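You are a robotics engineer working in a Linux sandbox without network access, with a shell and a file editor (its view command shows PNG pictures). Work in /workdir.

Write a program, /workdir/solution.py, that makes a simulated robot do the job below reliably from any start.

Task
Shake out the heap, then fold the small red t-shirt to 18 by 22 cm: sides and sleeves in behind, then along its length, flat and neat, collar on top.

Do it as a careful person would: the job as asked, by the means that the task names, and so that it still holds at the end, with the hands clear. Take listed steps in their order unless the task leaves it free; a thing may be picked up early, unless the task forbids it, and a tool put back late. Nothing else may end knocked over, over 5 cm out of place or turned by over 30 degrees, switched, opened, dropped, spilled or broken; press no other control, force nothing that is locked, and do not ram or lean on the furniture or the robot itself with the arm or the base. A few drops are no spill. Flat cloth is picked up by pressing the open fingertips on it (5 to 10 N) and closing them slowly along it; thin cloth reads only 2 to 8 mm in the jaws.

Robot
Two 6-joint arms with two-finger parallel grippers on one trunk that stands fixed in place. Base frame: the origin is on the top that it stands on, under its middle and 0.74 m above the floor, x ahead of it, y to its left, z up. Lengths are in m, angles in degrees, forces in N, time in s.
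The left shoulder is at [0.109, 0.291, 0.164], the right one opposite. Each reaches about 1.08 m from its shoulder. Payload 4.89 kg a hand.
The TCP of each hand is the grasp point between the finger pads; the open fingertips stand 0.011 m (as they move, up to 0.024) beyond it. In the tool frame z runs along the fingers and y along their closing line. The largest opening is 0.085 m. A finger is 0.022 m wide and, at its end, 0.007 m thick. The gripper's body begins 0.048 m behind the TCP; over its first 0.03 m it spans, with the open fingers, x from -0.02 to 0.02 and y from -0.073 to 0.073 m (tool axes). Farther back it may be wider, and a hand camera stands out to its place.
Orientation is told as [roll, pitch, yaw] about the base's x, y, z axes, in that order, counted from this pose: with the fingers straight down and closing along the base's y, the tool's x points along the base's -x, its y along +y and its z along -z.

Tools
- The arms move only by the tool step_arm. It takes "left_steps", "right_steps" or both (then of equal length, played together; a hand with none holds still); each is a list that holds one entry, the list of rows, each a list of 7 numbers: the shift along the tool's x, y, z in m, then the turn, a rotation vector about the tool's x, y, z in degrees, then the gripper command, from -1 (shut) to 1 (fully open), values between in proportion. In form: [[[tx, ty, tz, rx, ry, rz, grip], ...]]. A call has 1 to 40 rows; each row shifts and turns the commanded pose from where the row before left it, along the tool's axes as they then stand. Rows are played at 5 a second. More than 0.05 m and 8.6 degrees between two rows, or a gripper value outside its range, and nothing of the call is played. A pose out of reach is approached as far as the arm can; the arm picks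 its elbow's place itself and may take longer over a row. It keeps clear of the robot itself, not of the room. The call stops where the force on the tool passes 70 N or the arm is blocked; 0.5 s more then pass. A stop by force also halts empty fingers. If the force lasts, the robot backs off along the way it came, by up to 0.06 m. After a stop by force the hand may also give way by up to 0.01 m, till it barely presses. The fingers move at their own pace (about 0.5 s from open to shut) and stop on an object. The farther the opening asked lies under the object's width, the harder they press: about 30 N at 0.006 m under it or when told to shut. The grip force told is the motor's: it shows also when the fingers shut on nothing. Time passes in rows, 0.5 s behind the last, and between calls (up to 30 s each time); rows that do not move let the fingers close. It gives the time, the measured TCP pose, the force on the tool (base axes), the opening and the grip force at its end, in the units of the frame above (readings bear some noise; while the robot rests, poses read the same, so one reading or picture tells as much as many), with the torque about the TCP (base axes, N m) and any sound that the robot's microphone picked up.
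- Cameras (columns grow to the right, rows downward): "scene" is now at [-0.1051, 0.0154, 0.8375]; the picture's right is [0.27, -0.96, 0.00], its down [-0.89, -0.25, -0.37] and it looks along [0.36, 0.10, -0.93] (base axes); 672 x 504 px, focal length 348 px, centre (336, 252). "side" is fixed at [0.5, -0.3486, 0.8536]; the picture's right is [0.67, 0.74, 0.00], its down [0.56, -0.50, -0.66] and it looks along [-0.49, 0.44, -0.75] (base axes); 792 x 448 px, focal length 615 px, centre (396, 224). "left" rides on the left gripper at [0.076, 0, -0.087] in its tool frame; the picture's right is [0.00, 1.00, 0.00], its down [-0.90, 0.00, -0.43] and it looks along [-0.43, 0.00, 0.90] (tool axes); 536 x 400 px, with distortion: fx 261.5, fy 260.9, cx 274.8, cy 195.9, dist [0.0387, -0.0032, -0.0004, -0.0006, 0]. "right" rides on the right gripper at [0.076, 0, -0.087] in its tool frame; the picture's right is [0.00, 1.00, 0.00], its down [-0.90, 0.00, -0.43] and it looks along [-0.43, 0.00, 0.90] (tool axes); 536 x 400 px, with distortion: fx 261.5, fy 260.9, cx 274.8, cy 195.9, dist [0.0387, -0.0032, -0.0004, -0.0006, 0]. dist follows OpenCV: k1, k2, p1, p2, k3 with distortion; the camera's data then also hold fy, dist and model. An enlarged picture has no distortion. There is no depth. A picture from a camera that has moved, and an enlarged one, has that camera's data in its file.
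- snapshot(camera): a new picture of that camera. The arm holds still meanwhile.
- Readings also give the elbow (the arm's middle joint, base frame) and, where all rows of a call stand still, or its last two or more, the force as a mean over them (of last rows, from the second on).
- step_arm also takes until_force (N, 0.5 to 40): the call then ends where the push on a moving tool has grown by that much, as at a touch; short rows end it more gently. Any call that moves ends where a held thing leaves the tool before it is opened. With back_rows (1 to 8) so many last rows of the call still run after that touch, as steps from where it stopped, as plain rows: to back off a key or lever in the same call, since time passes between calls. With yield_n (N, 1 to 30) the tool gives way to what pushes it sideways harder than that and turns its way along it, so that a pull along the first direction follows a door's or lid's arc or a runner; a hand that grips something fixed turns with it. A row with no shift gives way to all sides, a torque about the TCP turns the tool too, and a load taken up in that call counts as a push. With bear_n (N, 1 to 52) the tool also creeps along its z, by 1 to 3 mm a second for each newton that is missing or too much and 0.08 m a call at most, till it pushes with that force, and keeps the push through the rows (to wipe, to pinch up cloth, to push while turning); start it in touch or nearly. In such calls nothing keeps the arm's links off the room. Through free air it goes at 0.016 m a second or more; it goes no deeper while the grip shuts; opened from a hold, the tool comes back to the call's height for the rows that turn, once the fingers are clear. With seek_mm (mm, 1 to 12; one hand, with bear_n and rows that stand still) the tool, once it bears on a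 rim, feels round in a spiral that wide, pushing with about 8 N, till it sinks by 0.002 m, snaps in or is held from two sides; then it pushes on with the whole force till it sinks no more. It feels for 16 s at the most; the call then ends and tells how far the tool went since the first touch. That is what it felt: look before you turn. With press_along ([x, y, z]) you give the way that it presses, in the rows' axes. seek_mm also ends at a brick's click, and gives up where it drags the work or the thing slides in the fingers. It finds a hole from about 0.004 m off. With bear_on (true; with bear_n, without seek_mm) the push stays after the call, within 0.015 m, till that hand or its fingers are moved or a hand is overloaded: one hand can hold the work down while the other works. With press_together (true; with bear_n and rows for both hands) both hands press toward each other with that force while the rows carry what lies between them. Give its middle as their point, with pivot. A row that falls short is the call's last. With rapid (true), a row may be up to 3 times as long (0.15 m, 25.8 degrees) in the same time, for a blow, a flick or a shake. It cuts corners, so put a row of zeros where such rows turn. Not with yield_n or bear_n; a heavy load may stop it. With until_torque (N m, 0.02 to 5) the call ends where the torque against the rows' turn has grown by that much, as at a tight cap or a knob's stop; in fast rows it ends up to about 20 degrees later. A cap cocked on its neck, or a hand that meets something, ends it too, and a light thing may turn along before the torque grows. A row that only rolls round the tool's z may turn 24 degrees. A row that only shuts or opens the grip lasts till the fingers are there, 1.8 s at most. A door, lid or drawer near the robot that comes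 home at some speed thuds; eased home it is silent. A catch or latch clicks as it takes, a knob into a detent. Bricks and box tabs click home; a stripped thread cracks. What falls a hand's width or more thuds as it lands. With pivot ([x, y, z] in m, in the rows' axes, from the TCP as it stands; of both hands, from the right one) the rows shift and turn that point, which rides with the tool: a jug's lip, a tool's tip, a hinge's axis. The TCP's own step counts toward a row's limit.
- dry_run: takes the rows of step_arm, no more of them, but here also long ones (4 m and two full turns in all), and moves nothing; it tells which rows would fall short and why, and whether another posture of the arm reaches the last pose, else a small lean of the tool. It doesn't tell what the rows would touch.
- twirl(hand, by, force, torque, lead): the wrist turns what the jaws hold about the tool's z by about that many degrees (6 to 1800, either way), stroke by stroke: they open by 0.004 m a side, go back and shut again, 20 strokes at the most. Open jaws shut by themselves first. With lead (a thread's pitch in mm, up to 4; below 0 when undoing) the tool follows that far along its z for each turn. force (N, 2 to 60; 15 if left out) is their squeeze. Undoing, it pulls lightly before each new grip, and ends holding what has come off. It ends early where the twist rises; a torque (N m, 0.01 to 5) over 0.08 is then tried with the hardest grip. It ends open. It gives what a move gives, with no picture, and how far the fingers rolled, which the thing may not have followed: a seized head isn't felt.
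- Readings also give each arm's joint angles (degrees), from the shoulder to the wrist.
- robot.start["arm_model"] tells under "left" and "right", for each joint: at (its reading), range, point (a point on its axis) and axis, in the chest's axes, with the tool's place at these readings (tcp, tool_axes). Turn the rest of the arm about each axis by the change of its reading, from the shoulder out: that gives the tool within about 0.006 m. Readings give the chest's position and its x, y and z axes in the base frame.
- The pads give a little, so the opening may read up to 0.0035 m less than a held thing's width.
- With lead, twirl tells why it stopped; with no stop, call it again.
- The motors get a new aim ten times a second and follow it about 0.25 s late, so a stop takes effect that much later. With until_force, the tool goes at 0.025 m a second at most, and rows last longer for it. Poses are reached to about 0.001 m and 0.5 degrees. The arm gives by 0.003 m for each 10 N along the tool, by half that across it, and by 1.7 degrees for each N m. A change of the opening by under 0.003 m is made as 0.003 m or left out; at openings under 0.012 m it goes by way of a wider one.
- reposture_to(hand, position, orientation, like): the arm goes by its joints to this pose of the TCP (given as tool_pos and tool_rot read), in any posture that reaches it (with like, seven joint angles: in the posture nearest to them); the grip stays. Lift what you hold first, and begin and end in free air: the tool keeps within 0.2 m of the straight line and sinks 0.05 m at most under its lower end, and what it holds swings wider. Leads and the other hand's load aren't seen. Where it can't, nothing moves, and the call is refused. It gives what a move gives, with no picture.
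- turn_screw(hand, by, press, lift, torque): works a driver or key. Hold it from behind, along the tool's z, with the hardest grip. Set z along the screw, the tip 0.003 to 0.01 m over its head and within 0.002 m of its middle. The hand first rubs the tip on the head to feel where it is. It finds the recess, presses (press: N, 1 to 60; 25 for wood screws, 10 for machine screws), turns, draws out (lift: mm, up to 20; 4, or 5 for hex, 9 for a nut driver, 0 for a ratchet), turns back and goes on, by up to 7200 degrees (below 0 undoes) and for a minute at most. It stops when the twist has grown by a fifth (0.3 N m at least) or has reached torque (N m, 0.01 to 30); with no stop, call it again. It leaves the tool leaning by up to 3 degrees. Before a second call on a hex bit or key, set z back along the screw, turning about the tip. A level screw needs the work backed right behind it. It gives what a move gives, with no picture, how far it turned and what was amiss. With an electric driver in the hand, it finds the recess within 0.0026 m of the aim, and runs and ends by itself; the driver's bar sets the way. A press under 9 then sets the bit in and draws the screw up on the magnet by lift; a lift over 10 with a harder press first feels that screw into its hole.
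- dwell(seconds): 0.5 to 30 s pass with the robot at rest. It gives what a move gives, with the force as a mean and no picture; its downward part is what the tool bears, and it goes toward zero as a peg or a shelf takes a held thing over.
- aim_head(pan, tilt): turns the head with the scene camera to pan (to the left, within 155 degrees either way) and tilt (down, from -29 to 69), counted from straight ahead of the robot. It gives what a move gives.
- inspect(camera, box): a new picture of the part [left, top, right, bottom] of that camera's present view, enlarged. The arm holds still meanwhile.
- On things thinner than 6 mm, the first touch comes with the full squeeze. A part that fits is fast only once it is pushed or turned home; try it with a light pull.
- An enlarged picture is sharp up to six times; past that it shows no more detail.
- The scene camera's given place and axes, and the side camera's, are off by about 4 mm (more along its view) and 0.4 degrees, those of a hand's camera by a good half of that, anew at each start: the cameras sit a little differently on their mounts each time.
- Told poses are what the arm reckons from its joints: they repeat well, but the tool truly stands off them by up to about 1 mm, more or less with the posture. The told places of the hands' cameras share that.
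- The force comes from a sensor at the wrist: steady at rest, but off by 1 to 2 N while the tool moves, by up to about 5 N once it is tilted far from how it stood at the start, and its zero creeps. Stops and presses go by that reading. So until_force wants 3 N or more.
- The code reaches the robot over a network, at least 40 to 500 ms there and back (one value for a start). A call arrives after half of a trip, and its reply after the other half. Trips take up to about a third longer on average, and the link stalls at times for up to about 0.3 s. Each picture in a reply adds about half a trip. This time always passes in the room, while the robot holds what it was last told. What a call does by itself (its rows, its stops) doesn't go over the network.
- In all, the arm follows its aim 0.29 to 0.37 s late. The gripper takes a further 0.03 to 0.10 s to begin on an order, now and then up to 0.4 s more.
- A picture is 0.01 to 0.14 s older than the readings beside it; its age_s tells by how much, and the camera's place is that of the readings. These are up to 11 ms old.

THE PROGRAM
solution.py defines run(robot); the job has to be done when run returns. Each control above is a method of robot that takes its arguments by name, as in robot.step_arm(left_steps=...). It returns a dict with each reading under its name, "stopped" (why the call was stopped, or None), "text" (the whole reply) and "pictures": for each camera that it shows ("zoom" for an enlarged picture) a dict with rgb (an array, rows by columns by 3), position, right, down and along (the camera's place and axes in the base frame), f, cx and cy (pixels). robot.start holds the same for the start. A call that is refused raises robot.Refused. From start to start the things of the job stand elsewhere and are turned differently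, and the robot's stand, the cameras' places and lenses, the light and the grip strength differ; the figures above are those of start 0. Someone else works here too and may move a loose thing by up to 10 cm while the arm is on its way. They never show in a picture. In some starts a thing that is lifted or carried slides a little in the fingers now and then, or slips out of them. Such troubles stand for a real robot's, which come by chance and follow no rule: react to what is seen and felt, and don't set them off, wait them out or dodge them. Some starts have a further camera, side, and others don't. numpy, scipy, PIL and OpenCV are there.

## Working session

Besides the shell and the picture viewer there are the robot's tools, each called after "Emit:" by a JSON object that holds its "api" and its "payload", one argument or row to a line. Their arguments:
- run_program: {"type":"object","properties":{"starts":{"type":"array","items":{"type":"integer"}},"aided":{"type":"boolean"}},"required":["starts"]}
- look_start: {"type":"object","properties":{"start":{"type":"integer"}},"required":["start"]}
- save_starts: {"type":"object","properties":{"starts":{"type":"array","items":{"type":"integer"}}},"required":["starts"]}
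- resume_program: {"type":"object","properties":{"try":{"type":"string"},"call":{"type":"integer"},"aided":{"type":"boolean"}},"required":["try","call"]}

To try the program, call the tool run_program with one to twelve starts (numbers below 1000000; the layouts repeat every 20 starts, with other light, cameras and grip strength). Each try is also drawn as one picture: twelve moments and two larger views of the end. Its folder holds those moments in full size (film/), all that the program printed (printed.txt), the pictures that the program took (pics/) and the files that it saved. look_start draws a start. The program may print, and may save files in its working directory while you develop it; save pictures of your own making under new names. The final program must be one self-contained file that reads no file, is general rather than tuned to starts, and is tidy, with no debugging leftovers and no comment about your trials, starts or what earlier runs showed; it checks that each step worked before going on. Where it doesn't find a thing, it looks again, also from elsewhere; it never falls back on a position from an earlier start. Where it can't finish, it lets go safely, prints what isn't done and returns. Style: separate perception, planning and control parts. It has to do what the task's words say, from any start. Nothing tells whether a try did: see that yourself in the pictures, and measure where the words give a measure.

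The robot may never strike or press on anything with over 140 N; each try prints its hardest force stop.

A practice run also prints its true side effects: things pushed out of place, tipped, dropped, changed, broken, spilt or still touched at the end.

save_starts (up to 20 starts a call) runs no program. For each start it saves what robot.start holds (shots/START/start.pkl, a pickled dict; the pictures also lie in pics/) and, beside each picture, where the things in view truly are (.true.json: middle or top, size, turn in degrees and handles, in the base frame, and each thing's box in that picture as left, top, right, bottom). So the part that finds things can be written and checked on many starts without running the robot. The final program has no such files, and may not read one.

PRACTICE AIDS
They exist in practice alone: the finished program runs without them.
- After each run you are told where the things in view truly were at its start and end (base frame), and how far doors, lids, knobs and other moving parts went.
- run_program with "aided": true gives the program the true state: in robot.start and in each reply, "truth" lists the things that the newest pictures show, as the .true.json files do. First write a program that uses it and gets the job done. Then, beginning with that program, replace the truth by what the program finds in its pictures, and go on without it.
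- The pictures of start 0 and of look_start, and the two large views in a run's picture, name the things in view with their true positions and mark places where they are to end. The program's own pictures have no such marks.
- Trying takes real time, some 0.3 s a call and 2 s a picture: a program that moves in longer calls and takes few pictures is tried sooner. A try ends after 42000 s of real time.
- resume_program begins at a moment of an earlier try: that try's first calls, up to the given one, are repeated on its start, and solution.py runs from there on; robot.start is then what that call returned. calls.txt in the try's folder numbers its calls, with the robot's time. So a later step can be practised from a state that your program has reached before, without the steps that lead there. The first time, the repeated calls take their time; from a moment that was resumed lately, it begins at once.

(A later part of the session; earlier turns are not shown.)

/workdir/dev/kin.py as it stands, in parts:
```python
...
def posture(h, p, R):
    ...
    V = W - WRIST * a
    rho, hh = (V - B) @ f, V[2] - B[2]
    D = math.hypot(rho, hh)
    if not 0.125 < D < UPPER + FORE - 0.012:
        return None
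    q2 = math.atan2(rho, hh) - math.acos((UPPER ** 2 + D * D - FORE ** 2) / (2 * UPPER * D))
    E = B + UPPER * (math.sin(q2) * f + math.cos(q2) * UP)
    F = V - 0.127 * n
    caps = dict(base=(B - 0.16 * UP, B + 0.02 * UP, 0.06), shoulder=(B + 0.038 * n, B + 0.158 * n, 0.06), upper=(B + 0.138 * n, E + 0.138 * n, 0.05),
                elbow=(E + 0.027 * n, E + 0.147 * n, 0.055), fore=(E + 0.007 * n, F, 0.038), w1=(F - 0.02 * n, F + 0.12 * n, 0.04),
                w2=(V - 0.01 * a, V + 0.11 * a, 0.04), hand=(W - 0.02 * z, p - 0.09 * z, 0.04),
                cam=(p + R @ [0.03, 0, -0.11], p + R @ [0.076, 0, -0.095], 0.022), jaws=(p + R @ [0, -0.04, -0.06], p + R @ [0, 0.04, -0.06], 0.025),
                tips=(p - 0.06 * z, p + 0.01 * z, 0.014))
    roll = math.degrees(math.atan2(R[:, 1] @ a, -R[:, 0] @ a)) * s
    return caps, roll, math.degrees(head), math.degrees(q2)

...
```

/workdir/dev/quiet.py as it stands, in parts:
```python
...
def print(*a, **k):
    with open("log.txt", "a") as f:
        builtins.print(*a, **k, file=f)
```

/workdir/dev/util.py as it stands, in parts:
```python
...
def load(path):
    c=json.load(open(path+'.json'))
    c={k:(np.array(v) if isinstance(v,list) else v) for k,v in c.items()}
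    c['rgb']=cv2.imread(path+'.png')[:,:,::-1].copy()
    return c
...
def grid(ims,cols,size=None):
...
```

View /workdir/dev/v.jpg

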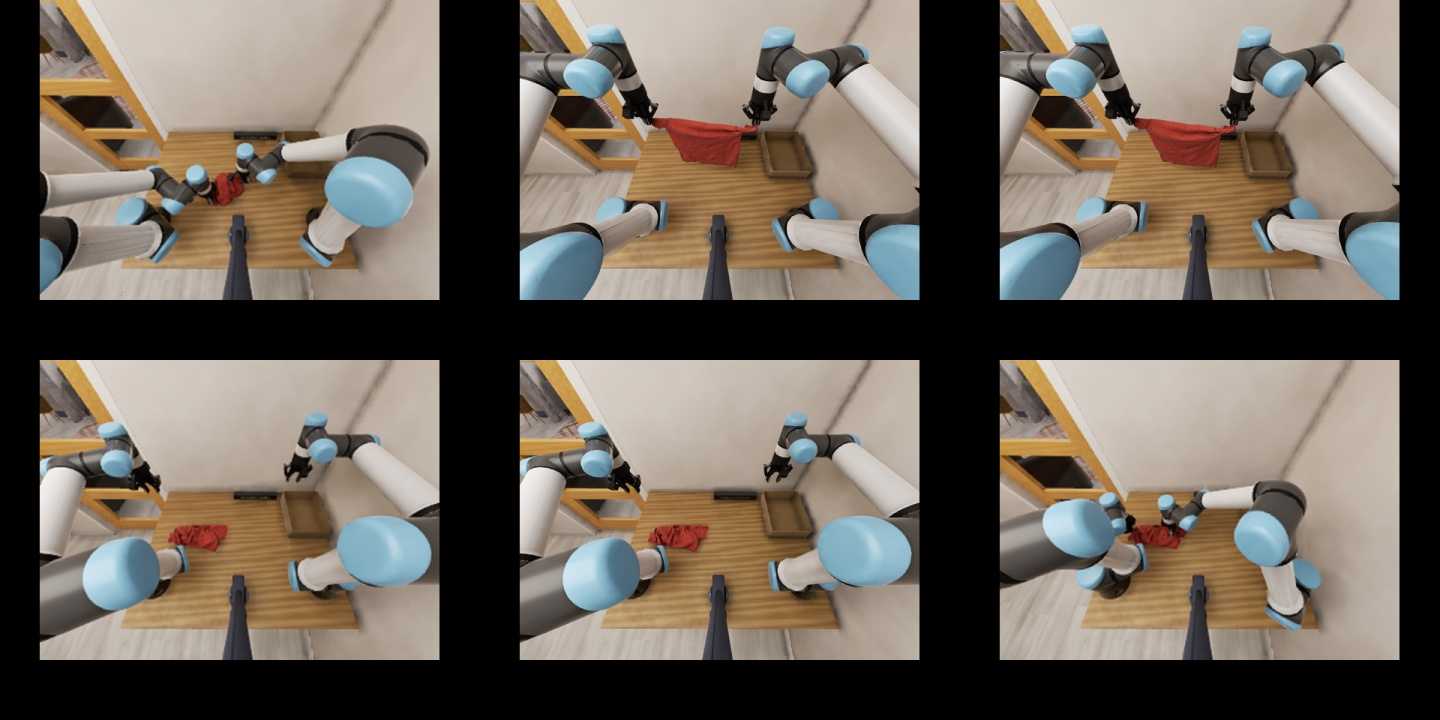

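```bash
cd /workdir; mkdir -p src; cat > src/p0.py <<'EOF'
"""Shake out a heaped red t-shirt and fold it to 18 by 22 cm with two arms.

Perception turns pictures into top views of the table and reads the shirt's
outline in them. Planning chooses grips and hand paths that keep clear of the
robot and the room. Control plays them and checks the readings. The job puts
the steps in order and looks at the result of each before it goes on.

A hand's state is (x, y, z, lean_x, lean_y, yaw): the point between its shut
fingertips, the way the wrist leans from upright, and its turn, in m and rad.
"""
import itertools
import math
from collections import namedtuple

import cv2
import numpy as np
from scipy.ndimage import gaussian_filter1d, map_coordinates
from scipy.spatial.transform import Rotation

FOLDED_WIDTH, FOLDED_LENGTH = 0.18, 0.22
HANDS = ("left", "right")
UP = np.array([0.0, 0.0, 1.0])


class Setback(Exception):
    """A step did not work as planned."""


def unit(vector):
    return vector / np.maximum(np.linalg.norm(vector, axis=-1, keepdims=True), 1e-9)


def across(direction):
    """The level direction a quarter turn to the left of the given one."""
    return np.array([-direction[1], direction[0]])


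def heading(direction):
    return math.atan2(direction[1], direction[0])


def wrap(angle):
    return (angle + math.pi) % (2 * math.pi) - math.pi

EOF
cat > src/p1.py <<'EOF'

# --------------------------------------------------------------------------
# Perception
# --------------------------------------------------------------------------

def project(picture, points):
    """Pixel columns and rows of base-frame points; far outside if not ahead of the camera."""
    ray = np.asarray(points, float) - picture["position"]
    depth = ray @ picture["along"]
    ahead = depth > 0.02
    depth = np.where(ahead, depth, 1.0)
    x, y = ray @ picture["right"] / depth, ray @ picture["down"] / depth
    if "dist" in picture:
        k1, k2, p1, p2, k3 = picture["dist"]
        r2 = np.minimum(x * x + y * y, 2.5)
        scale = 1 + r2 * (k1 + r2 * (k2 + r2 * k3))
        x, y = (x * scale + 2 * p1 * x * y + p2 * (r2 + 2 * x * x),
                y * scale + 2 * p2 * x * y + p1 * (r2 + 2 * y * y))
    pixels = np.stack([picture["cx"] + picture["f"] * x,
                       picture["cy"] + picture.get("fy", picture["f"]) * y], -1)
    return np.where(ahead[..., None], pixels, -1e4)


def is_red(rgb):
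    r, g, b = np.moveaxis(cv2.GaussianBlur(rgb, (0, 0), 0.8).astype(np.float32), -1, 0)
    return (r > 35) & (g < 0.56 * r) & (g - b < 0.27 * (r - b))


def is_wood(rgb):
    r, g, b = np.moveaxis(cv2.GaussianBlur(rgb, (0, 0), 1.0).astype(np.float32), -1, 0)
    return (r > 45) & (b < 0.72 * r) & (g - b > 0.3 * (r - b))


def disc(radius):
    return cv2.getStructuringElement(cv2.MORPH_ELLIPSE, (2 * radius + 1, 2 * radius + 1))


def largest_part(mask):
    count, labels, stats, _ = cv2.connectedComponentsWithStats(mask.astype(np.uint8))
    if count < 2:
        return np.zeros(mask.shape, bool)
    return labels == 1 + np.argmax(stats[1:, cv2.CC_STAT_AREA])


class Grid:
    """Square cells on a plane, by default the table top; rows run along its first axis."""

    def __init__(self, low, high, cell, origin=(0, 0, 0.004), axes=((1, 0, 0), (0, 1, 0))):
        self.low, self.cell = np.array(low, float), cell
        first, second = (np.arange(a, b, cell) for a, b in zip(low, high))
        self.places = np.stack(np.meshgrid(first, second, indexing="ij"), -1)
        self.points = np.asarray(origin, float) + self.places @ np.asarray(axes, float)

    def draw(self, picture, image=None):
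        """The picture (or an image of the same size) as it falls on the plane."""
        pixels = project(picture, self.points).astype(np.float32) - 0.5
        image = picture["rgb"] if image is None else image
        return cv2.remap(np.ascontiguousarray(image), pixels, None, cv2.INTER_LINEAR)

    def seen(self, picture, hidden=None):
        free = np.ones(picture["rgb"].shape[:2], bool) if hidden is None else ~hidden
        return self.draw(picture, free.astype(np.uint8) * 255) > 250

    def sample(self, image, places):
        index = np.moveaxis((np.asarray(places) - self.low) / self.cell, -1, 0)
        return map_coordinates(image, index, order=1, mode="nearest")


def robot_shadow(picture, capsules):
    """Mask of the picture's pixels that the robot itself covers."""
    mask = np.zeros(picture["rgb"].shape[:2], np.uint8)
    for start, end, radius in capsules:
        centres = np.linspace(start, end, 24)
        depths = (centres - picture["position"]) @ picture["along"]
        for pixel, depth in zip(project(picture, centres), depths):
            if depth > 0.1:
                size = picture["f"] * (1.25 * radius + 0.008) / depth
                cv2.circle(mask, (int(pixel[0]), int(pixel[1])), int(size), 1, -1)
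    return mask.astype(bool)


class Room:
    """The table's edges and the things on it. Walls are taken to stand at its far and right edges."""

    THING_HEIGHT = 0.10

    def __init__(self, picture, capsules):
        self.grid = grid = Grid((-0.3, -0.8), (1.0, 0.8), 0.004, origin=(0, 0, 0))
        rgb = grid.draw(picture)
        seen = grid.seen(picture, robot_shadow(picture, capsules))
        x, y = np.moveaxis(grid.places, -1, 0)
        wood = cv2.morphologyEx(is_wood(rgb).astype(np.uint8), cv2.MORPH_OPEN, disc(2))
        wood = largest_part(wood)
        if wood.sum() * grid.cell ** 2 < 0.15:
            raise Setback("the table is not in view")
        ahead, beside = wood & (np.abs(y - 0.1) < 0.3), wood & (x < 0.0)
        self.far = np.percentile(np.where(ahead, x, -1).max(0)[ahead.any(0)], 70)
        self.right = np.percentile(np.where(beside, y, 1).min(1)[beside.any(1)], 20)
        self.left = np.percentile(np.where(wood, y, -1).max(1)[wood.any(1)], 40)
        self.near = np.percentile(np.where(wood, x, 1).min(0)[wood.any(0)], 30)
        top = self.covers(grid.places, -0.01)
        cloth = cv2.dilate(is_red(rgb).astype(np.uint8), disc(8)).astype(bool)
        light = cv2.GaussianBlur(rgb.astype(np.float32).mean(-1), (0, 0), 1.5)
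        dark = light < 0.62 * np.median(light[wood & top])
        things = (dark & top & seen & ~cloth & (x > 0.2)).astype(np.uint8)
        things = cv2.morphologyEx(things, cv2.MORPH_OPEN, disc(2))
        self.things = cv2.morphologyEx(things, cv2.MORPH_CLOSE, disc(12)).astype(bool)
        self.distance = grid.cell * (
            cv2.distanceTransform((~self.things).astype(np.uint8), cv2.DIST_L2, 5).clip(0, 200)
            - cv2.distanceTransform(self.things.astype(np.uint8), cv2.DIST_L2, 5))

    def covers(self, places, margin=0.0):
        x, y = places[..., 0], places[..., 1]
        return ((x > self.near - margin) & (x < self.far + margin)
                & (y > self.right - margin) & (y < self.left + margin))

    def thing_gap(self, points):
        """Distance from base-frame points to the nearest thing on the table."""
        aside = self.grid.sample(self.distance, points[..., :2])
        return np.maximum(aside, points[..., 2] - self.THING_HEIGHT)


Corner = namedtuple("Corner", "place outward turn index")


class Outline:
    """The cloth's outline on a plane: a ring of evenly spaced points, the cloth on its left."""

    STEP = 0.002

    def __init__(self, grid, mask):
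        mask = cv2.morphologyEx(mask.astype(np.uint8), cv2.MORPH_CLOSE, disc(2))
        mask = largest_part(cv2.morphologyEx(mask, cv2.MORPH_OPEN, disc(1)))
        if mask.sum() * grid.cell ** 2 < 0.004:
            raise Setback("the shirt is not in view")
        contours, _ = cv2.findContours(mask.astype(np.uint8), cv2.RETR_EXTERNAL, cv2.CHAIN_APPROX_NONE)
        self.grid = grid
        self.mask = cv2.drawContours(np.zeros(mask.shape, np.uint8), contours, 0, 1, -1).astype(bool)
        self.inside = grid.places[self.mask]
        self.area = len(self.inside) * grid.cell ** 2
        self.centre = self.inside.mean(0)
        ring = gaussian_filter1d(grid.low + grid.cell * contours[0][:, 0, ::-1], 1.5, axis=0, mode="wrap")
        if np.sum(ring[:, 0] * np.roll(ring[:, 1], -1) - ring[:, 1] * np.roll(ring[:, 0], -1)) < 0:
            ring = ring[::-1]
        ring = np.vstack([ring, ring[:1]])
        walked = np.r_[0, np.cumsum(np.linalg.norm(np.diff(ring, axis=0), axis=1))]
        marks = np.arange(0, walked[-1], self.STEP)
        self.ring = np.stack([np.interp(marks, walked, column) for column in ring.T], -1)

    def corners(self, reach=0.022, least_turn=math.radians(40)):
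        """The places where the outline turns outward sharply."""
        span = int(reach / self.STEP)
        before = unit(self.ring - np.roll(self.ring, span, 0))
        after = unit(np.roll(self.ring, -span, 0) - self.ring)
        turn = np.arctan2(before[:, 0] * after[:, 1] - before[:, 1] * after[:, 0], (before * after).sum(1))
        peak = np.max([np.roll(turn, k) for k in range(-span, span + 1)], 0)
        return [Corner(self.ring[i], unit(before[i] - after[i]), turn[i], i)
                for i in np.flatnonzero((turn == peak) & (turn > least_turn))]

    def stretch(self, first, last):
        """The ring's points from one corner to the next."""
        count = (last.index - first.index) % len(self.ring)
        return np.roll(self.ring, -first.index, 0)[:count + 1]

EOF
cat > src/p2a.py <<'EOF'

# --------------------------------------------------------------------------
# Planning: the arms' shape and clear paths
# --------------------------------------------------------------------------

SHOULDERS = np.array([[0.06, 0.42, 0.164], [0.06, -0.42, 0.164]])
UPPER_ARM, FOREARM, WRIST_OFFSET, WRIST_LINK, HAND_LENGTH = 0.425, 0.392, 0.134, 0.1, 0.242
FINGERTIP = 0.0247
TOOL_DOWN = np.diag([-1.0, 1.0, -1.0])
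LINKS = ("base", "shoulder", "upper arm", "elbow", "forearm", "wrist 1", "wrist 2",
         "hand", "camera", "jaws", "fingers")
RADII = np.array([0.06, 0.06, 0.05, 0.058, 0.04, 0.04, 0.04, 0.04, 0.022, 0.025, 0.013])
ELBOW_BULGE = 0.072
MAST = (np.array([[0.0, 0.0, 0.0], [0.0, 0.0, 0.08], [0.0, 0.0, 0.08]]),
        np.array([[0.0, 0.0, 0.06], [0.06, 0.0, 0.08], [-0.13, 0.0, 0.85]]),
        np.array([0.055, 0.032, 0.035]))


def tool_axes(states):
    """Rotation matrices of the tool for hand states of any leading shape."""
    flat = states.reshape(-1, 6)
    lean = Rotation.from_rotvec(np.stack([-flat[:, 4], flat[:, 3], np.zeros(len(flat))], -1))
    turn = Rotation.from_rotvec(flat[:, 5:] * UP)
    return ((lean * turn).as_matrix() @ TOOL_DOWN).reshape(states.shape[:-1] + (3, 3))


def hand_state(tcp, axes, near_yaw):
    back = -axes[:, 2]
    lean = unit(back[:2]) * math.acos(min(1.0, back[2]))
    upright = Rotation.from_rotvec([lean[1], -lean[0], 0]).as_matrix() @ axes
    yaw = near_yaw + wrap(heading(-upright[:, 0]) - near_yaw)
    return np.r_[tcp + FINGERTIP * axes[:, 2], lean, yaw]


def arm_shapes(states):
    """Link capsules (starts, ends) and joint slack for states shaped (..., 2, 6), elbows up."""
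    side = np.array([1.0, -1.0])
    axes = tool_axes(states)
    x, y, z = axes[..., 0], axes[..., 1], axes[..., 2]
    tcp = states[..., :3] - FINGERTIP * z
    wrist = tcp - HAND_LENGTH * z
    away = wrist - SHOULDERS
    radius = np.hypot(away[..., 0], away[..., 1])
    swing = (np.arctan2(away[..., 1], away[..., 0])
             + side * np.arcsin(np.minimum(WRIST_OFFSET / radius, 0.99)))
    forward = np.stack([np.cos(swing), np.sin(swing), np.zeros_like(swing)], -1)
    rightward = np.cross(forward, UP)
    inward = side[:, None] * rightward
    link = np.cross(rightward, z)
    bend = np.linalg.norm(link, axis=-1)
    link = unit(link)
    knuckle = wrist - WRIST_LINK * link
    out, rise = ((knuckle - SHOULDERS) * forward).sum(-1), knuckle[..., 2] - SHOULDERS[:, 2]
    reach = np.hypot(out, rise)
    cosine = (UPPER_ARM ** 2 + reach ** 2 - FOREARM ** 2) / (2 * UPPER_ARM * reach)
    lift = (np.arctan2(out, rise) - np.arccos(np.clip(cosine, -1, 1)))[..., None]
    elbow = SHOULDERS + UPPER_ARM * (np.sin(lift) * forward + np.cos(lift) * UP)
    fore = knuckle - 0.127 * inward
    roll = states[..., 5] - swing
    roll = roll + wrap(np.arctan2(-(y * link).sum(-1), -(x * link).sum(-1)) - roll)
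    shoulder = np.broadcast_to(SHOULDERS, elbow.shape)
    ends = [(shoulder - 0.16 * UP, shoulder + 0.02 * UP),
            (shoulder + 0.038 * inward, shoulder + 0.158 * inward),
            (shoulder + 0.138 * inward, elbow + 0.138 * inward),
            (elbow + 0.007 * inward, elbow + 0.147 * inward),
            (elbow + 0.007 * inward, fore),
            (fore - 0.02 * inward, fore + 0.12 * inward),
            (knuckle - 0.01 * link, knuckle + 0.11 * link),
            (wrist - 0.02 * z, tcp - 0.09 * z),
            (tcp + 0.03 * x - 0.11 * z, tcp + 0.076 * x - 0.095 * z),
            (tcp - 0.04 * y - 0.06 * z, tcp + 0.04 * y - 0.06 * z),
            (tcp - 0.06 * z, tcp + 0.01 * z)]
    slack = np.stack([radius - 0.2, reach - 0.15, 0.785 - reach, 0.2 * (bend - 0.5),
                      0.1 * (2.85 - np.abs(roll))], -1)
    return np.stack([a for a, _ in ends], -2), np.stack([b for _, b in ends], -2), slack


def robot_capsules(states):
    starts, ends, _ = arm_shapes(states)
    return [*zip(*MAST), *(capsule for arm in (0, 1) for capsule in zip(starts[arm], ends[arm], RADII))]


def capsule_gaps(first, second):
    """Gaps between each capsule of one set (starts, ends, radii) and each of another."""
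    p, q = first[0][..., :, None, :], second[0][..., None, :, :]
    d, e = first[1][..., :, None, :] - p, second[1][..., None, :, :] - q
    r = p - q
    dd, ee, de, dr, er = (np.einsum("...i,...i", u, v) for u, v in ((d, d), (e, e), (d, e), (d, r), (e, r)))
    s = np.clip((de * er - dr * ee) / np.maximum(dd * ee - de * de, 1e-12), 0, 1)
    t = np.clip((de * s + er) / ee, 0, 1)
    s = np.clip((de * t - dr) / dd, 0, 1)
    between = r + d * s[..., None] - e * t[..., None]
    return np.sqrt(np.einsum("...i,...i", between, between)) - first[2][:, None] - second[2]


def clearances(states, room):
    """For states shaped (n, 2, 6), every spare distance (n, m); all are positive in a safe pose."""
    starts, ends, slack = arm_shapes(states)

    def links(first, last=None, arm=slice(None)):
        part = slice(LINKS.index(first), last and LINKS.index(last) + 1)
        return starts[:, arm, part], ends[:, arm, part], RADII[part]

    tips = np.stack([starts, ends], -1)[:, :, 1:]
    bulge = np.where(np.array(LINKS) == "elbow", ELBOW_BULGE, RADII + 0.008)[1:, None]
    low_starts, low_ends, low_radii = links("hand")
    low = np.stack([low_starts, low_ends], 2)
    parts = [slack,
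             capsule_gaps(links("base", "upper arm"), links("wrist 1")).min(-2) - 0.05,
             capsule_gaps(links("upper arm"), MAST).min(-1) - 0.025,
             capsule_gaps(links("shoulder", arm=0), links("shoulder", arm=1)).min(-1) - 0.025,
             room.far - 0.008 - tips[..., 0, :] - bulge,
             tips[..., 1, :] - bulge - room.right - 0.004,
             room.thing_gap(low) - low_radii - 0.012,
             low[..., :-1, 2] - low_radii[:-1] - 0.012]
    return np.concatenate([part.reshape(len(states), -1) for part in parts], 1)


def relax(path, give, room):
    """Bend a path (n, 2, 6) smoothly, each figure by about its give (0: fixed), till it is clear."""
    count = len(path)
    give = np.broadcast_to(give, path.shape).reshape(count, 12)
    loose = np.flatnonzero(give.ravel() > 0)
    scale = give.max(0)
    columns = np.flatnonzero(scale > 0)
    steps = np.diff(np.eye(count), axis=0)
    smooth = np.kron(25 * steps.T @ steps, np.diag(1 / np.where(scale > 0, scale, 1) ** 2))
    spring = smooth[np.ix_(loose, loose)] + np.diag(1 / give.ravel()[loose] ** 2)
    nudges = 1e-3 * np.eye(12)[columns].reshape(-1, 1, 2, 6)
    change = np.zeros(path.size)
    for _ in range(25):
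        bent = path + change.reshape(path.shape)
        lack = np.minimum(clearances(bent, room) - 0.004, 0)
        if lack.min() > -0.004:
            return bent
        tight = np.flatnonzero(lack.min(1) < 0)
        nudged = clearances((bent[tight] + nudges).reshape(-1, 2, 6), room).reshape(len(columns), len(tight), -1)
        slopes = (nudged - 0.004 - lack[tight]) * (lack[tight] < 0) / 1e-3
        stiffness, push = np.zeros((path.size, path.size)), np.zeros(path.size)
        for k, sample in enumerate(tight):
            at = 12 * sample + columns
            stiffness[np.ix_(at, at)] = slopes[:, k] @ slopes[:, k].T / 0.001 ** 2
            push[at] = -slopes[:, k] @ (lack[sample] - 0.002) / 0.001 ** 2
        step = np.linalg.solve(stiffness[np.ix_(loose, loose)] + 1.5 * spring, push[loose] - 0.2 * spring @ change[loose])
        change[loose] += step / max(1.0, 3 * np.abs(step / give.ravel()[loose]).max())
    raise Setback("no clear path for the arms")


def join(waypoints, step, turn=math.radians(7.5)):
    """A path through waypoints (k, 2, 6) whose rows shift and turn no more than asked."""
    path = [waypoints[0]]
    for start, end in zip(waypoints, waypoints[1:]):
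        change = end - start
        rows = max(np.linalg.norm(change[:, :3], axis=1).max() / step,
                   np.linalg.norm(change[:, 3:], axis=1).max() / turn, 1)
        path.extend(np.linspace(start, end, math.ceil(rows - 1e-6) + 1)[1:])
    return np.array(path)

EOF
cat src/p0.py src/p1.py src/p2a.py > dev/S.py; cat > dev/t_room.py <<'EOF'
import sys,pickle,time; sys.path.insert(0,'/workdir/dev')
from S import *; import util
ims=[]
for i in range(20):
    s=pickle.load(open(f'/workdir/shots/{i}/start.pkl','rb'))
    st=np.array([hand_state(np.array(s[h+'_tool_pos']),Rotation.from_euler('xyz',s[h+'_tool_rot'],degrees=True).as_matrix()@TOOL_DOWN,0) for h in HANDS])
    p=s['pictures']['scene']; t=time.time()
    R=Room(p,robot_capsules(st)); t=time.time()-t
    c=clearances(st[None],R)
    print(i,np.round([R.near,R.far,R.right,R.left],3),'%.2f'%t,c.min().round(3),c.argmin(),c.shape)
    im=R.grid.draw(p)[:,:,::-1].copy(); im[R.things]=(255,0,255); seen=R.grid.seen(p,robot_shadow(p,robot_capsules(st))); im[~seen]//=2
    im[is_red(R.grid.draw(p))]=(0,255,0)
    ims.append(im[::-1,::-1][50:310,30:370])
cv2.imwrite('/workdir/dev/v.jpg',util.grid(ims,5))
EOF
python3 dev/t_room.py
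```

```text
0 [-0.172  0.636 -0.536  0.508] 0.06 0.014 81 (1, 158)
1 [-0.109  0.672 -0.528  0.504] 0.04 0.057 81 (1, 158)
2 [-0.124  0.676 -0.481  0.516] 0.03 0.023 110 (1, 158)
3 [-0.116  0.68  -0.528  0.512] 0.03 0.039 114 (1, 158)
4 [-0.12   0.668 -0.536  0.492] 0.03 0.048 81 (1, 158)
5 [-0.128  0.672 -0.536  0.508] 0.03 0.056 114 (1, 158)
6 [-0.163  0.624 -0.532  0.504] 0.02 0.008 81 (1, 158)
7 [-0.12   0.676 -0.54   0.504] 0.04 0.06 114 (1, 158)
8 [-0.172  0.668 -0.572  0.508] 0.02 0.046 81 (1, 158)
9 [-0.128  0.676 -0.536  0.512] 0.03 0.05 114 (1, 158)
10 [-0.068  0.732 -0.294  0.52 ] 0.02 -0.165 114 (1, 158)
11 [-0.128  0.664 -0.528  0.442] 0.02 -0.015 61 (1, 158)
12 [-0.12   0.688 -0.528  0.52 ] 0.03 0.062 81 (1, 158)
13 [-0.176  0.628 -0.532  0.512] 0.03 0.002 81 (1, 158)
14 [-0.16  0.64 -0.58  0.46] 0.02 0.056 61 (1, 158)
15 [-0.116  0.688 -0.532  0.512] 0.03 0.056 61 (1, 158)
16 [-0.116  0.696 -0.536  0.516] 0.03 0.077 110 (1, 158)
17 [-0.12   0.672 -0.536  0.512] 0.03 0.05 81 (1, 158)
18 [-0.12   0.668 -0.52   0.422] 0.03 -0.012 61 (1, 158)
19 [-0.164  0.628 -0.584  0.456] 0.03 0.052 81 (1, 158)
```

View /workdir/dev/v.jpg

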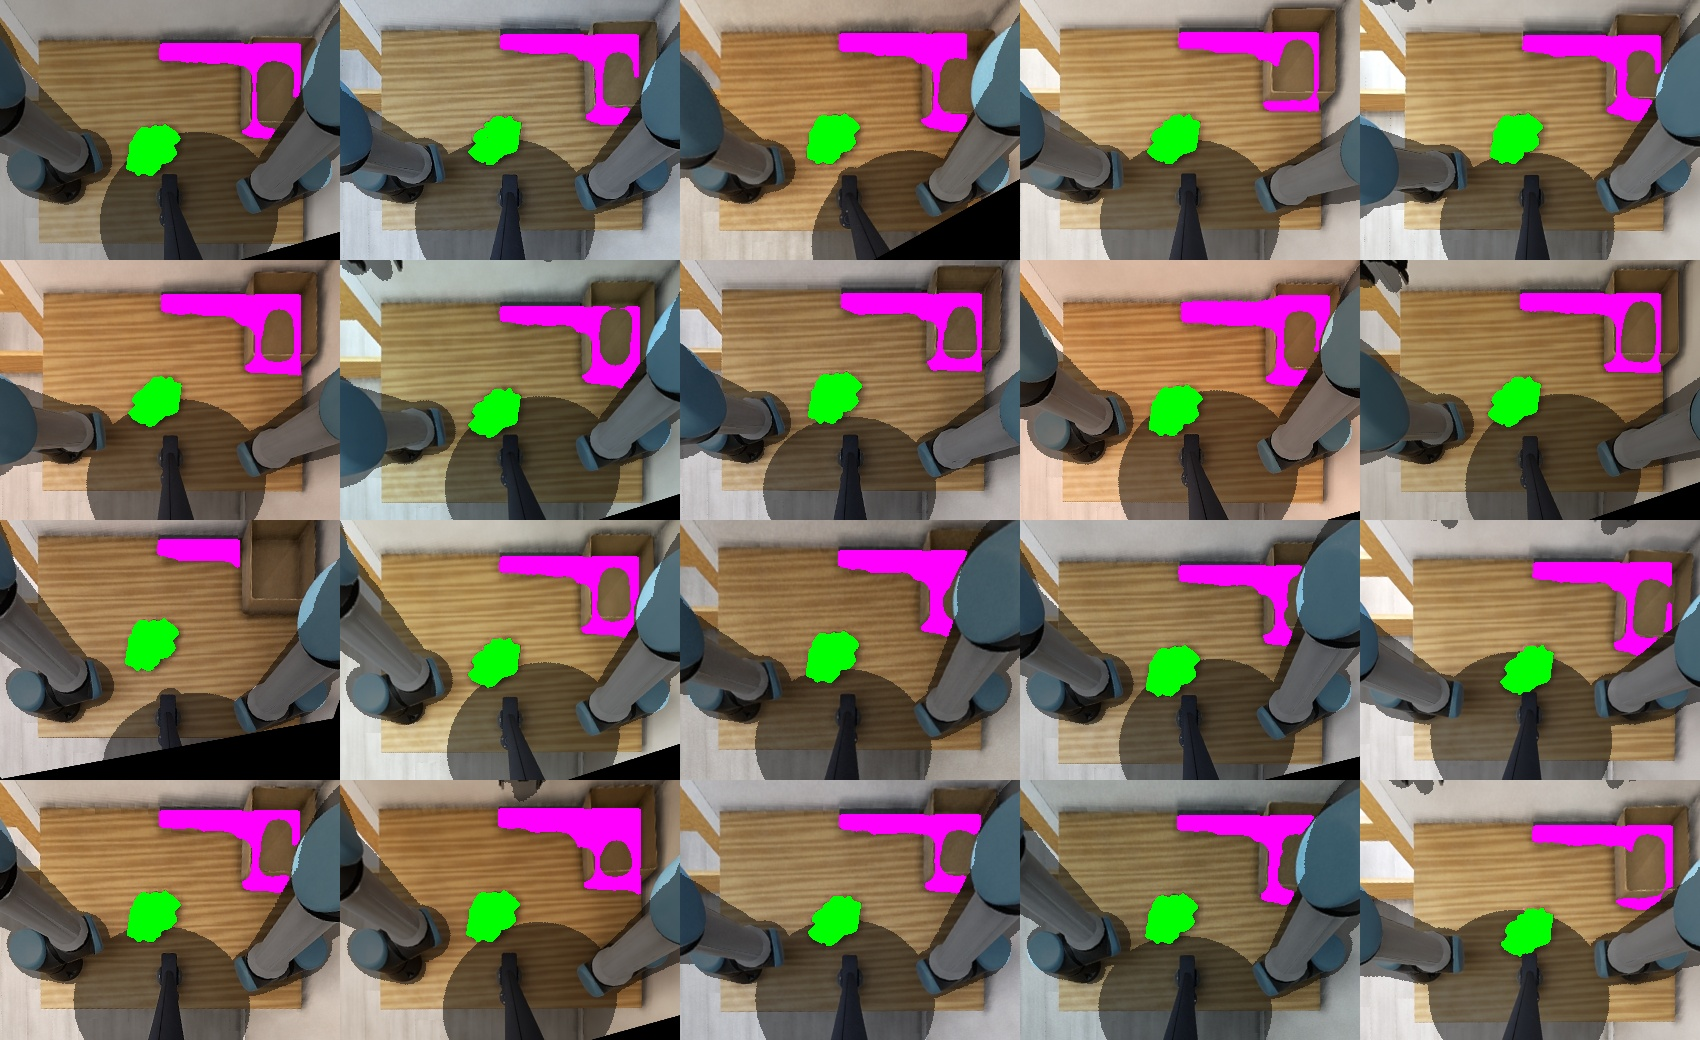

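```bash
cd /workdir; ls; ls src dev runs; cat src/p0.py src/p1.py
```

```text
dev
pics
runs
shots
solution.py
src
start0
dev:
S.py
base.py
common.py
e1.py
e2.py
e3.py
e4.py
ids.py
kin.py
mock0.py
quiet.py
sheet.py
starts0.jpg
starts1.jpg
starts2.jpg
starts3.jpg
t_room.py
util.py
v.jpg

runs:
002_start1
003_start2
004_start1
004_start3
004_start4
004_start7
005_start0
006_start1
006_start10
006_start11
006_start12
006_start15
006_start17
006_start2
006_start3
006_start4
006_start5
006_start7
006_start9

src:
p0.py
p1.py
p2a.py
"""Shake out a heaped red t-shirt and fold it to 18 by 22 cm with two arms.

Perception turns pictures into top views of the table and reads the shirt's
outline in them. Planning chooses grips and hand paths that keep clear of the
robot and the room. Control plays them and checks the readings. The job puts
the steps in order and looks at the result of each before it goes on.

A hand's state is (x, y, z, lean_x, lean_y, yaw): the point between its shut
fingertips, the way the wrist leans from upright, and its turn, in m and rad.
"""
import itertools
import math
from collections import namedtuple

import cv2
import numpy as np
from scipy.ndimage import gaussian_filter1d, map_coordinates
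from scipy.spatial.transform import Rotation

FOLDED_WIDTH, FOLDED_LENGTH = 0.18, 0.22
HANDS = ("left", "right")
UP = np.array([0.0, 0.0, 1.0])


class Setback(Exception):
    """A step did not work as planned."""


def unit(vector):
    return vector / np.maximum(np.linalg.norm(vector, axis=-1, keepdims=True), 1e-9)


def across(direction):
    """The level direction a quarter turn to the left of the given one."""
    return np.array([-direction[1], direction[0]])


def heading(direction):
    return math.atan2(direction[1], direction[0])


def wrap(angle):
    return (angle + math.pi) % (2 * math.pi) - math.pi


# --------------------------------------------------------------------------
# Perception
# --------------------------------------------------------------------------

def project(picture, points):
    """Pixel columns and rows of base-frame points; far outside if not ahead of the camera."""
    ray = np.asarray(points, float) - picture["position"]
    depth = ray @ picture["along"]
    ahead = depth > 0.02
    depth = np.where(ahead, depth, 1.0)
    x, y = ray @ picture["right"] / depth, ray @ picture["down"] / depth
    if "dist" in picture:
        k1, k2, p1, p2, k3 = picture["dist"]
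        r2 = np.minimum(x * x + y * y, 2.5)
        scale = 1 + r2 * (k1 + r2 * (k2 + r2 * k3))
        x, y = (x * scale + 2 * p1 * x * y + p2 * (r2 + 2 * x * x),
                y * scale + 2 * p2 * x * y + p1 * (r2 + 2 * y * y))
    pixels = np.stack([picture["cx"] + picture["f"] * x,
                       picture["cy"] + picture.get("fy", picture["f"]) * y], -1)
    return np.where(ahead[..., None], pixels, -1e4)


def is_red(rgb):
    r, g, b = np.moveaxis(cv2.GaussianBlur(rgb, (0, 0), 0.8).astype(np.float32), -1, 0)
    return (r > 35) & (g < 0.56 * r) & (g - b < 0.27 * (r - b))


def is_wood(rgb):
    r, g, b = np.moveaxis(cv2.GaussianBlur(rgb, (0, 0), 1.0).astype(np.float32), -1, 0)
    return (r > 45) & (b < 0.72 * r) & (g - b > 0.3 * (r - b))


def disc(radius):
    return cv2.getStructuringElement(cv2.MORPH_ELLIPSE, (2 * radius + 1, 2 * radius + 1))


def largest_part(mask):
    count, labels, stats, _ = cv2.connectedComponentsWithStats(mask.astype(np.uint8))
    if count < 2:
        return np.zeros(mask.shape, bool)
    return labels == 1 + np.argmax(stats[1:, cv2.CC_STAT_AREA])


class Grid:
    """Square cells on a plane, by default the table top; rows run along its first axis."""

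    def __init__(self, low, high, cell, origin=(0, 0, 0.004), axes=((1, 0, 0), (0, 1, 0))):
        self.low, self.cell = np.array(low, float), cell
        first, second = (np.arange(a, b, cell) for a, b in zip(low, high))
        self.places = np.stack(np.meshgrid(first, second, indexing="ij"), -1)
        self.points = np.asarray(origin, float) + self.places @ np.asarray(axes, float)

    def draw(self, picture, image=None):
        """The picture (or an image of the same size) as it falls on the plane."""
        pixels = project(picture, self.points).astype(np.float32) - 0.5
        image = picture["rgb"] if image is None else image
        return cv2.remap(np.ascontiguousarray(image), pixels, None, cv2.INTER_LINEAR)

    def seen(self, picture, hidden=None):
        free = np.ones(picture["rgb"].shape[:2], bool) if hidden is None else ~hidden
        return self.draw(picture, free.astype(np.uint8) * 255) > 250

    def sample(self, image, places):
        index = np.moveaxis((np.asarray(places) - self.low) / self.cell, -1, 0)
        return map_coordinates(image, index, order=1, mode="nearest")


def robot_shadow(picture, capsules):
    """Mask of the picture's pixels that the robot itself covers."""
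    mask = np.zeros(picture["rgb"].shape[:2], np.uint8)
    for start, end, radius in capsules:
        centres = np.linspace(start, end, 24)
        depths = (centres - picture["position"]) @ picture["along"]
        for pixel, depth in zip(project(picture, centres), depths):
            if depth > 0.1:
                size = picture["f"] * (1.25 * radius + 0.008) / depth
                cv2.circle(mask, (int(pixel[0]), int(pixel[1])), int(size), 1, -1)
    return mask.astype(bool)


class Room:
    """The table's edges and the things on it. Walls are taken to stand at its far and right edges."""

    THING_HEIGHT = 0.10

    def __init__(self, picture, capsules):
        self.grid = grid = Grid((-0.3, -0.8), (1.0, 0.8), 0.004, origin=(0, 0, 0))
        rgb = grid.draw(picture)
        seen = grid.seen(picture, robot_shadow(picture, capsules))
        x, y = np.moveaxis(grid.places, -1, 0)
        wood = cv2.morphologyEx(is_wood(rgb).astype(np.uint8), cv2.MORPH_OPEN, disc(2))
        wood = largest_part(wood)
        if wood.sum() * grid.cell ** 2 < 0.15:
            raise Setback("the table is not in view")
        ahead, beside = wood & (np.abs(y - 0.1) < 0.3), wood & (x < 0.0)
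        self.far = np.percentile(np.where(ahead, x, -1).max(0)[ahead.any(0)], 70)
        self.right = np.percentile(np.where(beside, y, 1).min(1)[beside.any(1)], 20)
        self.left = np.percentile(np.where(wood, y, -1).max(1)[wood.any(1)], 40)
        self.near = np.percentile(np.where(wood, x, 1).min(0)[wood.any(0)], 30)
        top = self.covers(grid.places, -0.01)
        cloth = cv2.dilate(is_red(rgb).astype(np.uint8), disc(8)).astype(bool)
        light = cv2.GaussianBlur(rgb.astype(np.float32).mean(-1), (0, 0), 1.5)
        dark = light < 0.62 * np.median(light[wood & top])
        things = (dark & top & seen & ~cloth & (x > 0.2)).astype(np.uint8)
        things = cv2.morphologyEx(things, cv2.MORPH_OPEN, disc(2))
        self.things = cv2.morphologyEx(things, cv2.MORPH_CLOSE, disc(12)).astype(bool)
        self.distance = grid.cell * (
            cv2.distanceTransform((~self.things).astype(np.uint8), cv2.DIST_L2, 5).clip(0, 200)
            - cv2.distanceTransform(self.things.astype(np.uint8), cv2.DIST_L2, 5))

    def covers(self, places, margin=0.0):
        x, y = places[..., 0], places[..., 1]
        return ((x > self.near - margin) & (x < self.far + margin)
                & (y > self.right - margin) & (y < self.left + margin))

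    def thing_gap(self, points):
        """Distance from base-frame points to the nearest thing on the table."""
        aside = self.grid.sample(self.distance, points[..., :2])
        return np.maximum(aside, points[..., 2] - self.THING_HEIGHT)


Corner = namedtuple("Corner", "place outward turn index")


class Outline:
    """The cloth's outline on a plane: a ring of evenly spaced points, the cloth on its left."""

    STEP = 0.002

    def __init__(self, grid, mask):
        mask = cv2.morphologyEx(mask.astype(np.uint8), cv2.MORPH_CLOSE, disc(2))
        mask = largest_part(cv2.morphologyEx(mask, cv2.MORPH_OPEN, disc(1)))
        if mask.sum() * grid.cell ** 2 < 0.004:
            raise Setback("the shirt is not in view")
        contours, _ = cv2.findContours(mask.astype(np.uint8), cv2.RETR_EXTERNAL, cv2.CHAIN_APPROX_NONE)
        self.grid = grid
        self.mask = cv2.drawContours(np.zeros(mask.shape, np.uint8), contours, 0, 1, -1).astype(bool)
        self.inside = grid.places[self.mask]
        self.area = len(self.inside) * grid.cell ** 2
        self.centre = self.inside.mean(0)
        ring = gaussian_filter1d(grid.low + grid.cell * contours[0][:, 0, ::-1], 1.5, axis=0, mode="wrap")
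        if np.sum(ring[:, 0] * np.roll(ring[:, 1], -1) - ring[:, 1] * np.roll(ring[:, 0], -1)) < 0:
            ring = ring[::-1]
        ring = np.vstack([ring, ring[:1]])
        walked = np.r_[0, np.cumsum(np.linalg.norm(np.diff(ring, axis=0), axis=1))]
        marks = np.arange(0, walked[-1], self.STEP)
        self.ring = np.stack([np.interp(marks, walked, column) for column in ring.T], -1)

    def corners(self, reach=0.022, least_turn=math.radians(40)):
        """The places where the outline turns outward sharply."""
        span = int(reach / self.STEP)
        before = unit(self.ring - np.roll(self.ring, span, 0))
        after = unit(np.roll(self.ring, -span, 0) - self.ring)
        turn = np.arctan2(before[:, 0] * after[:, 1] - before[:, 1] * after[:, 0], (before * after).sum(1))
        peak = np.max([np.roll(turn, k) for k in range(-span, span + 1)], 0)
        return [Corner(self.ring[i], unit(before[i] - after[i]), turn[i], i)
                for i in np.flatnonzero((turn == peak) & (turn > least_turn))]

    def stretch(self, first, last):
        """The ring's points from one corner to the next."""
        count = (last.index - first.index) % len(self.ring)
        return np.roll(self.ring, -first.index, 0)[:count + 1]
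```

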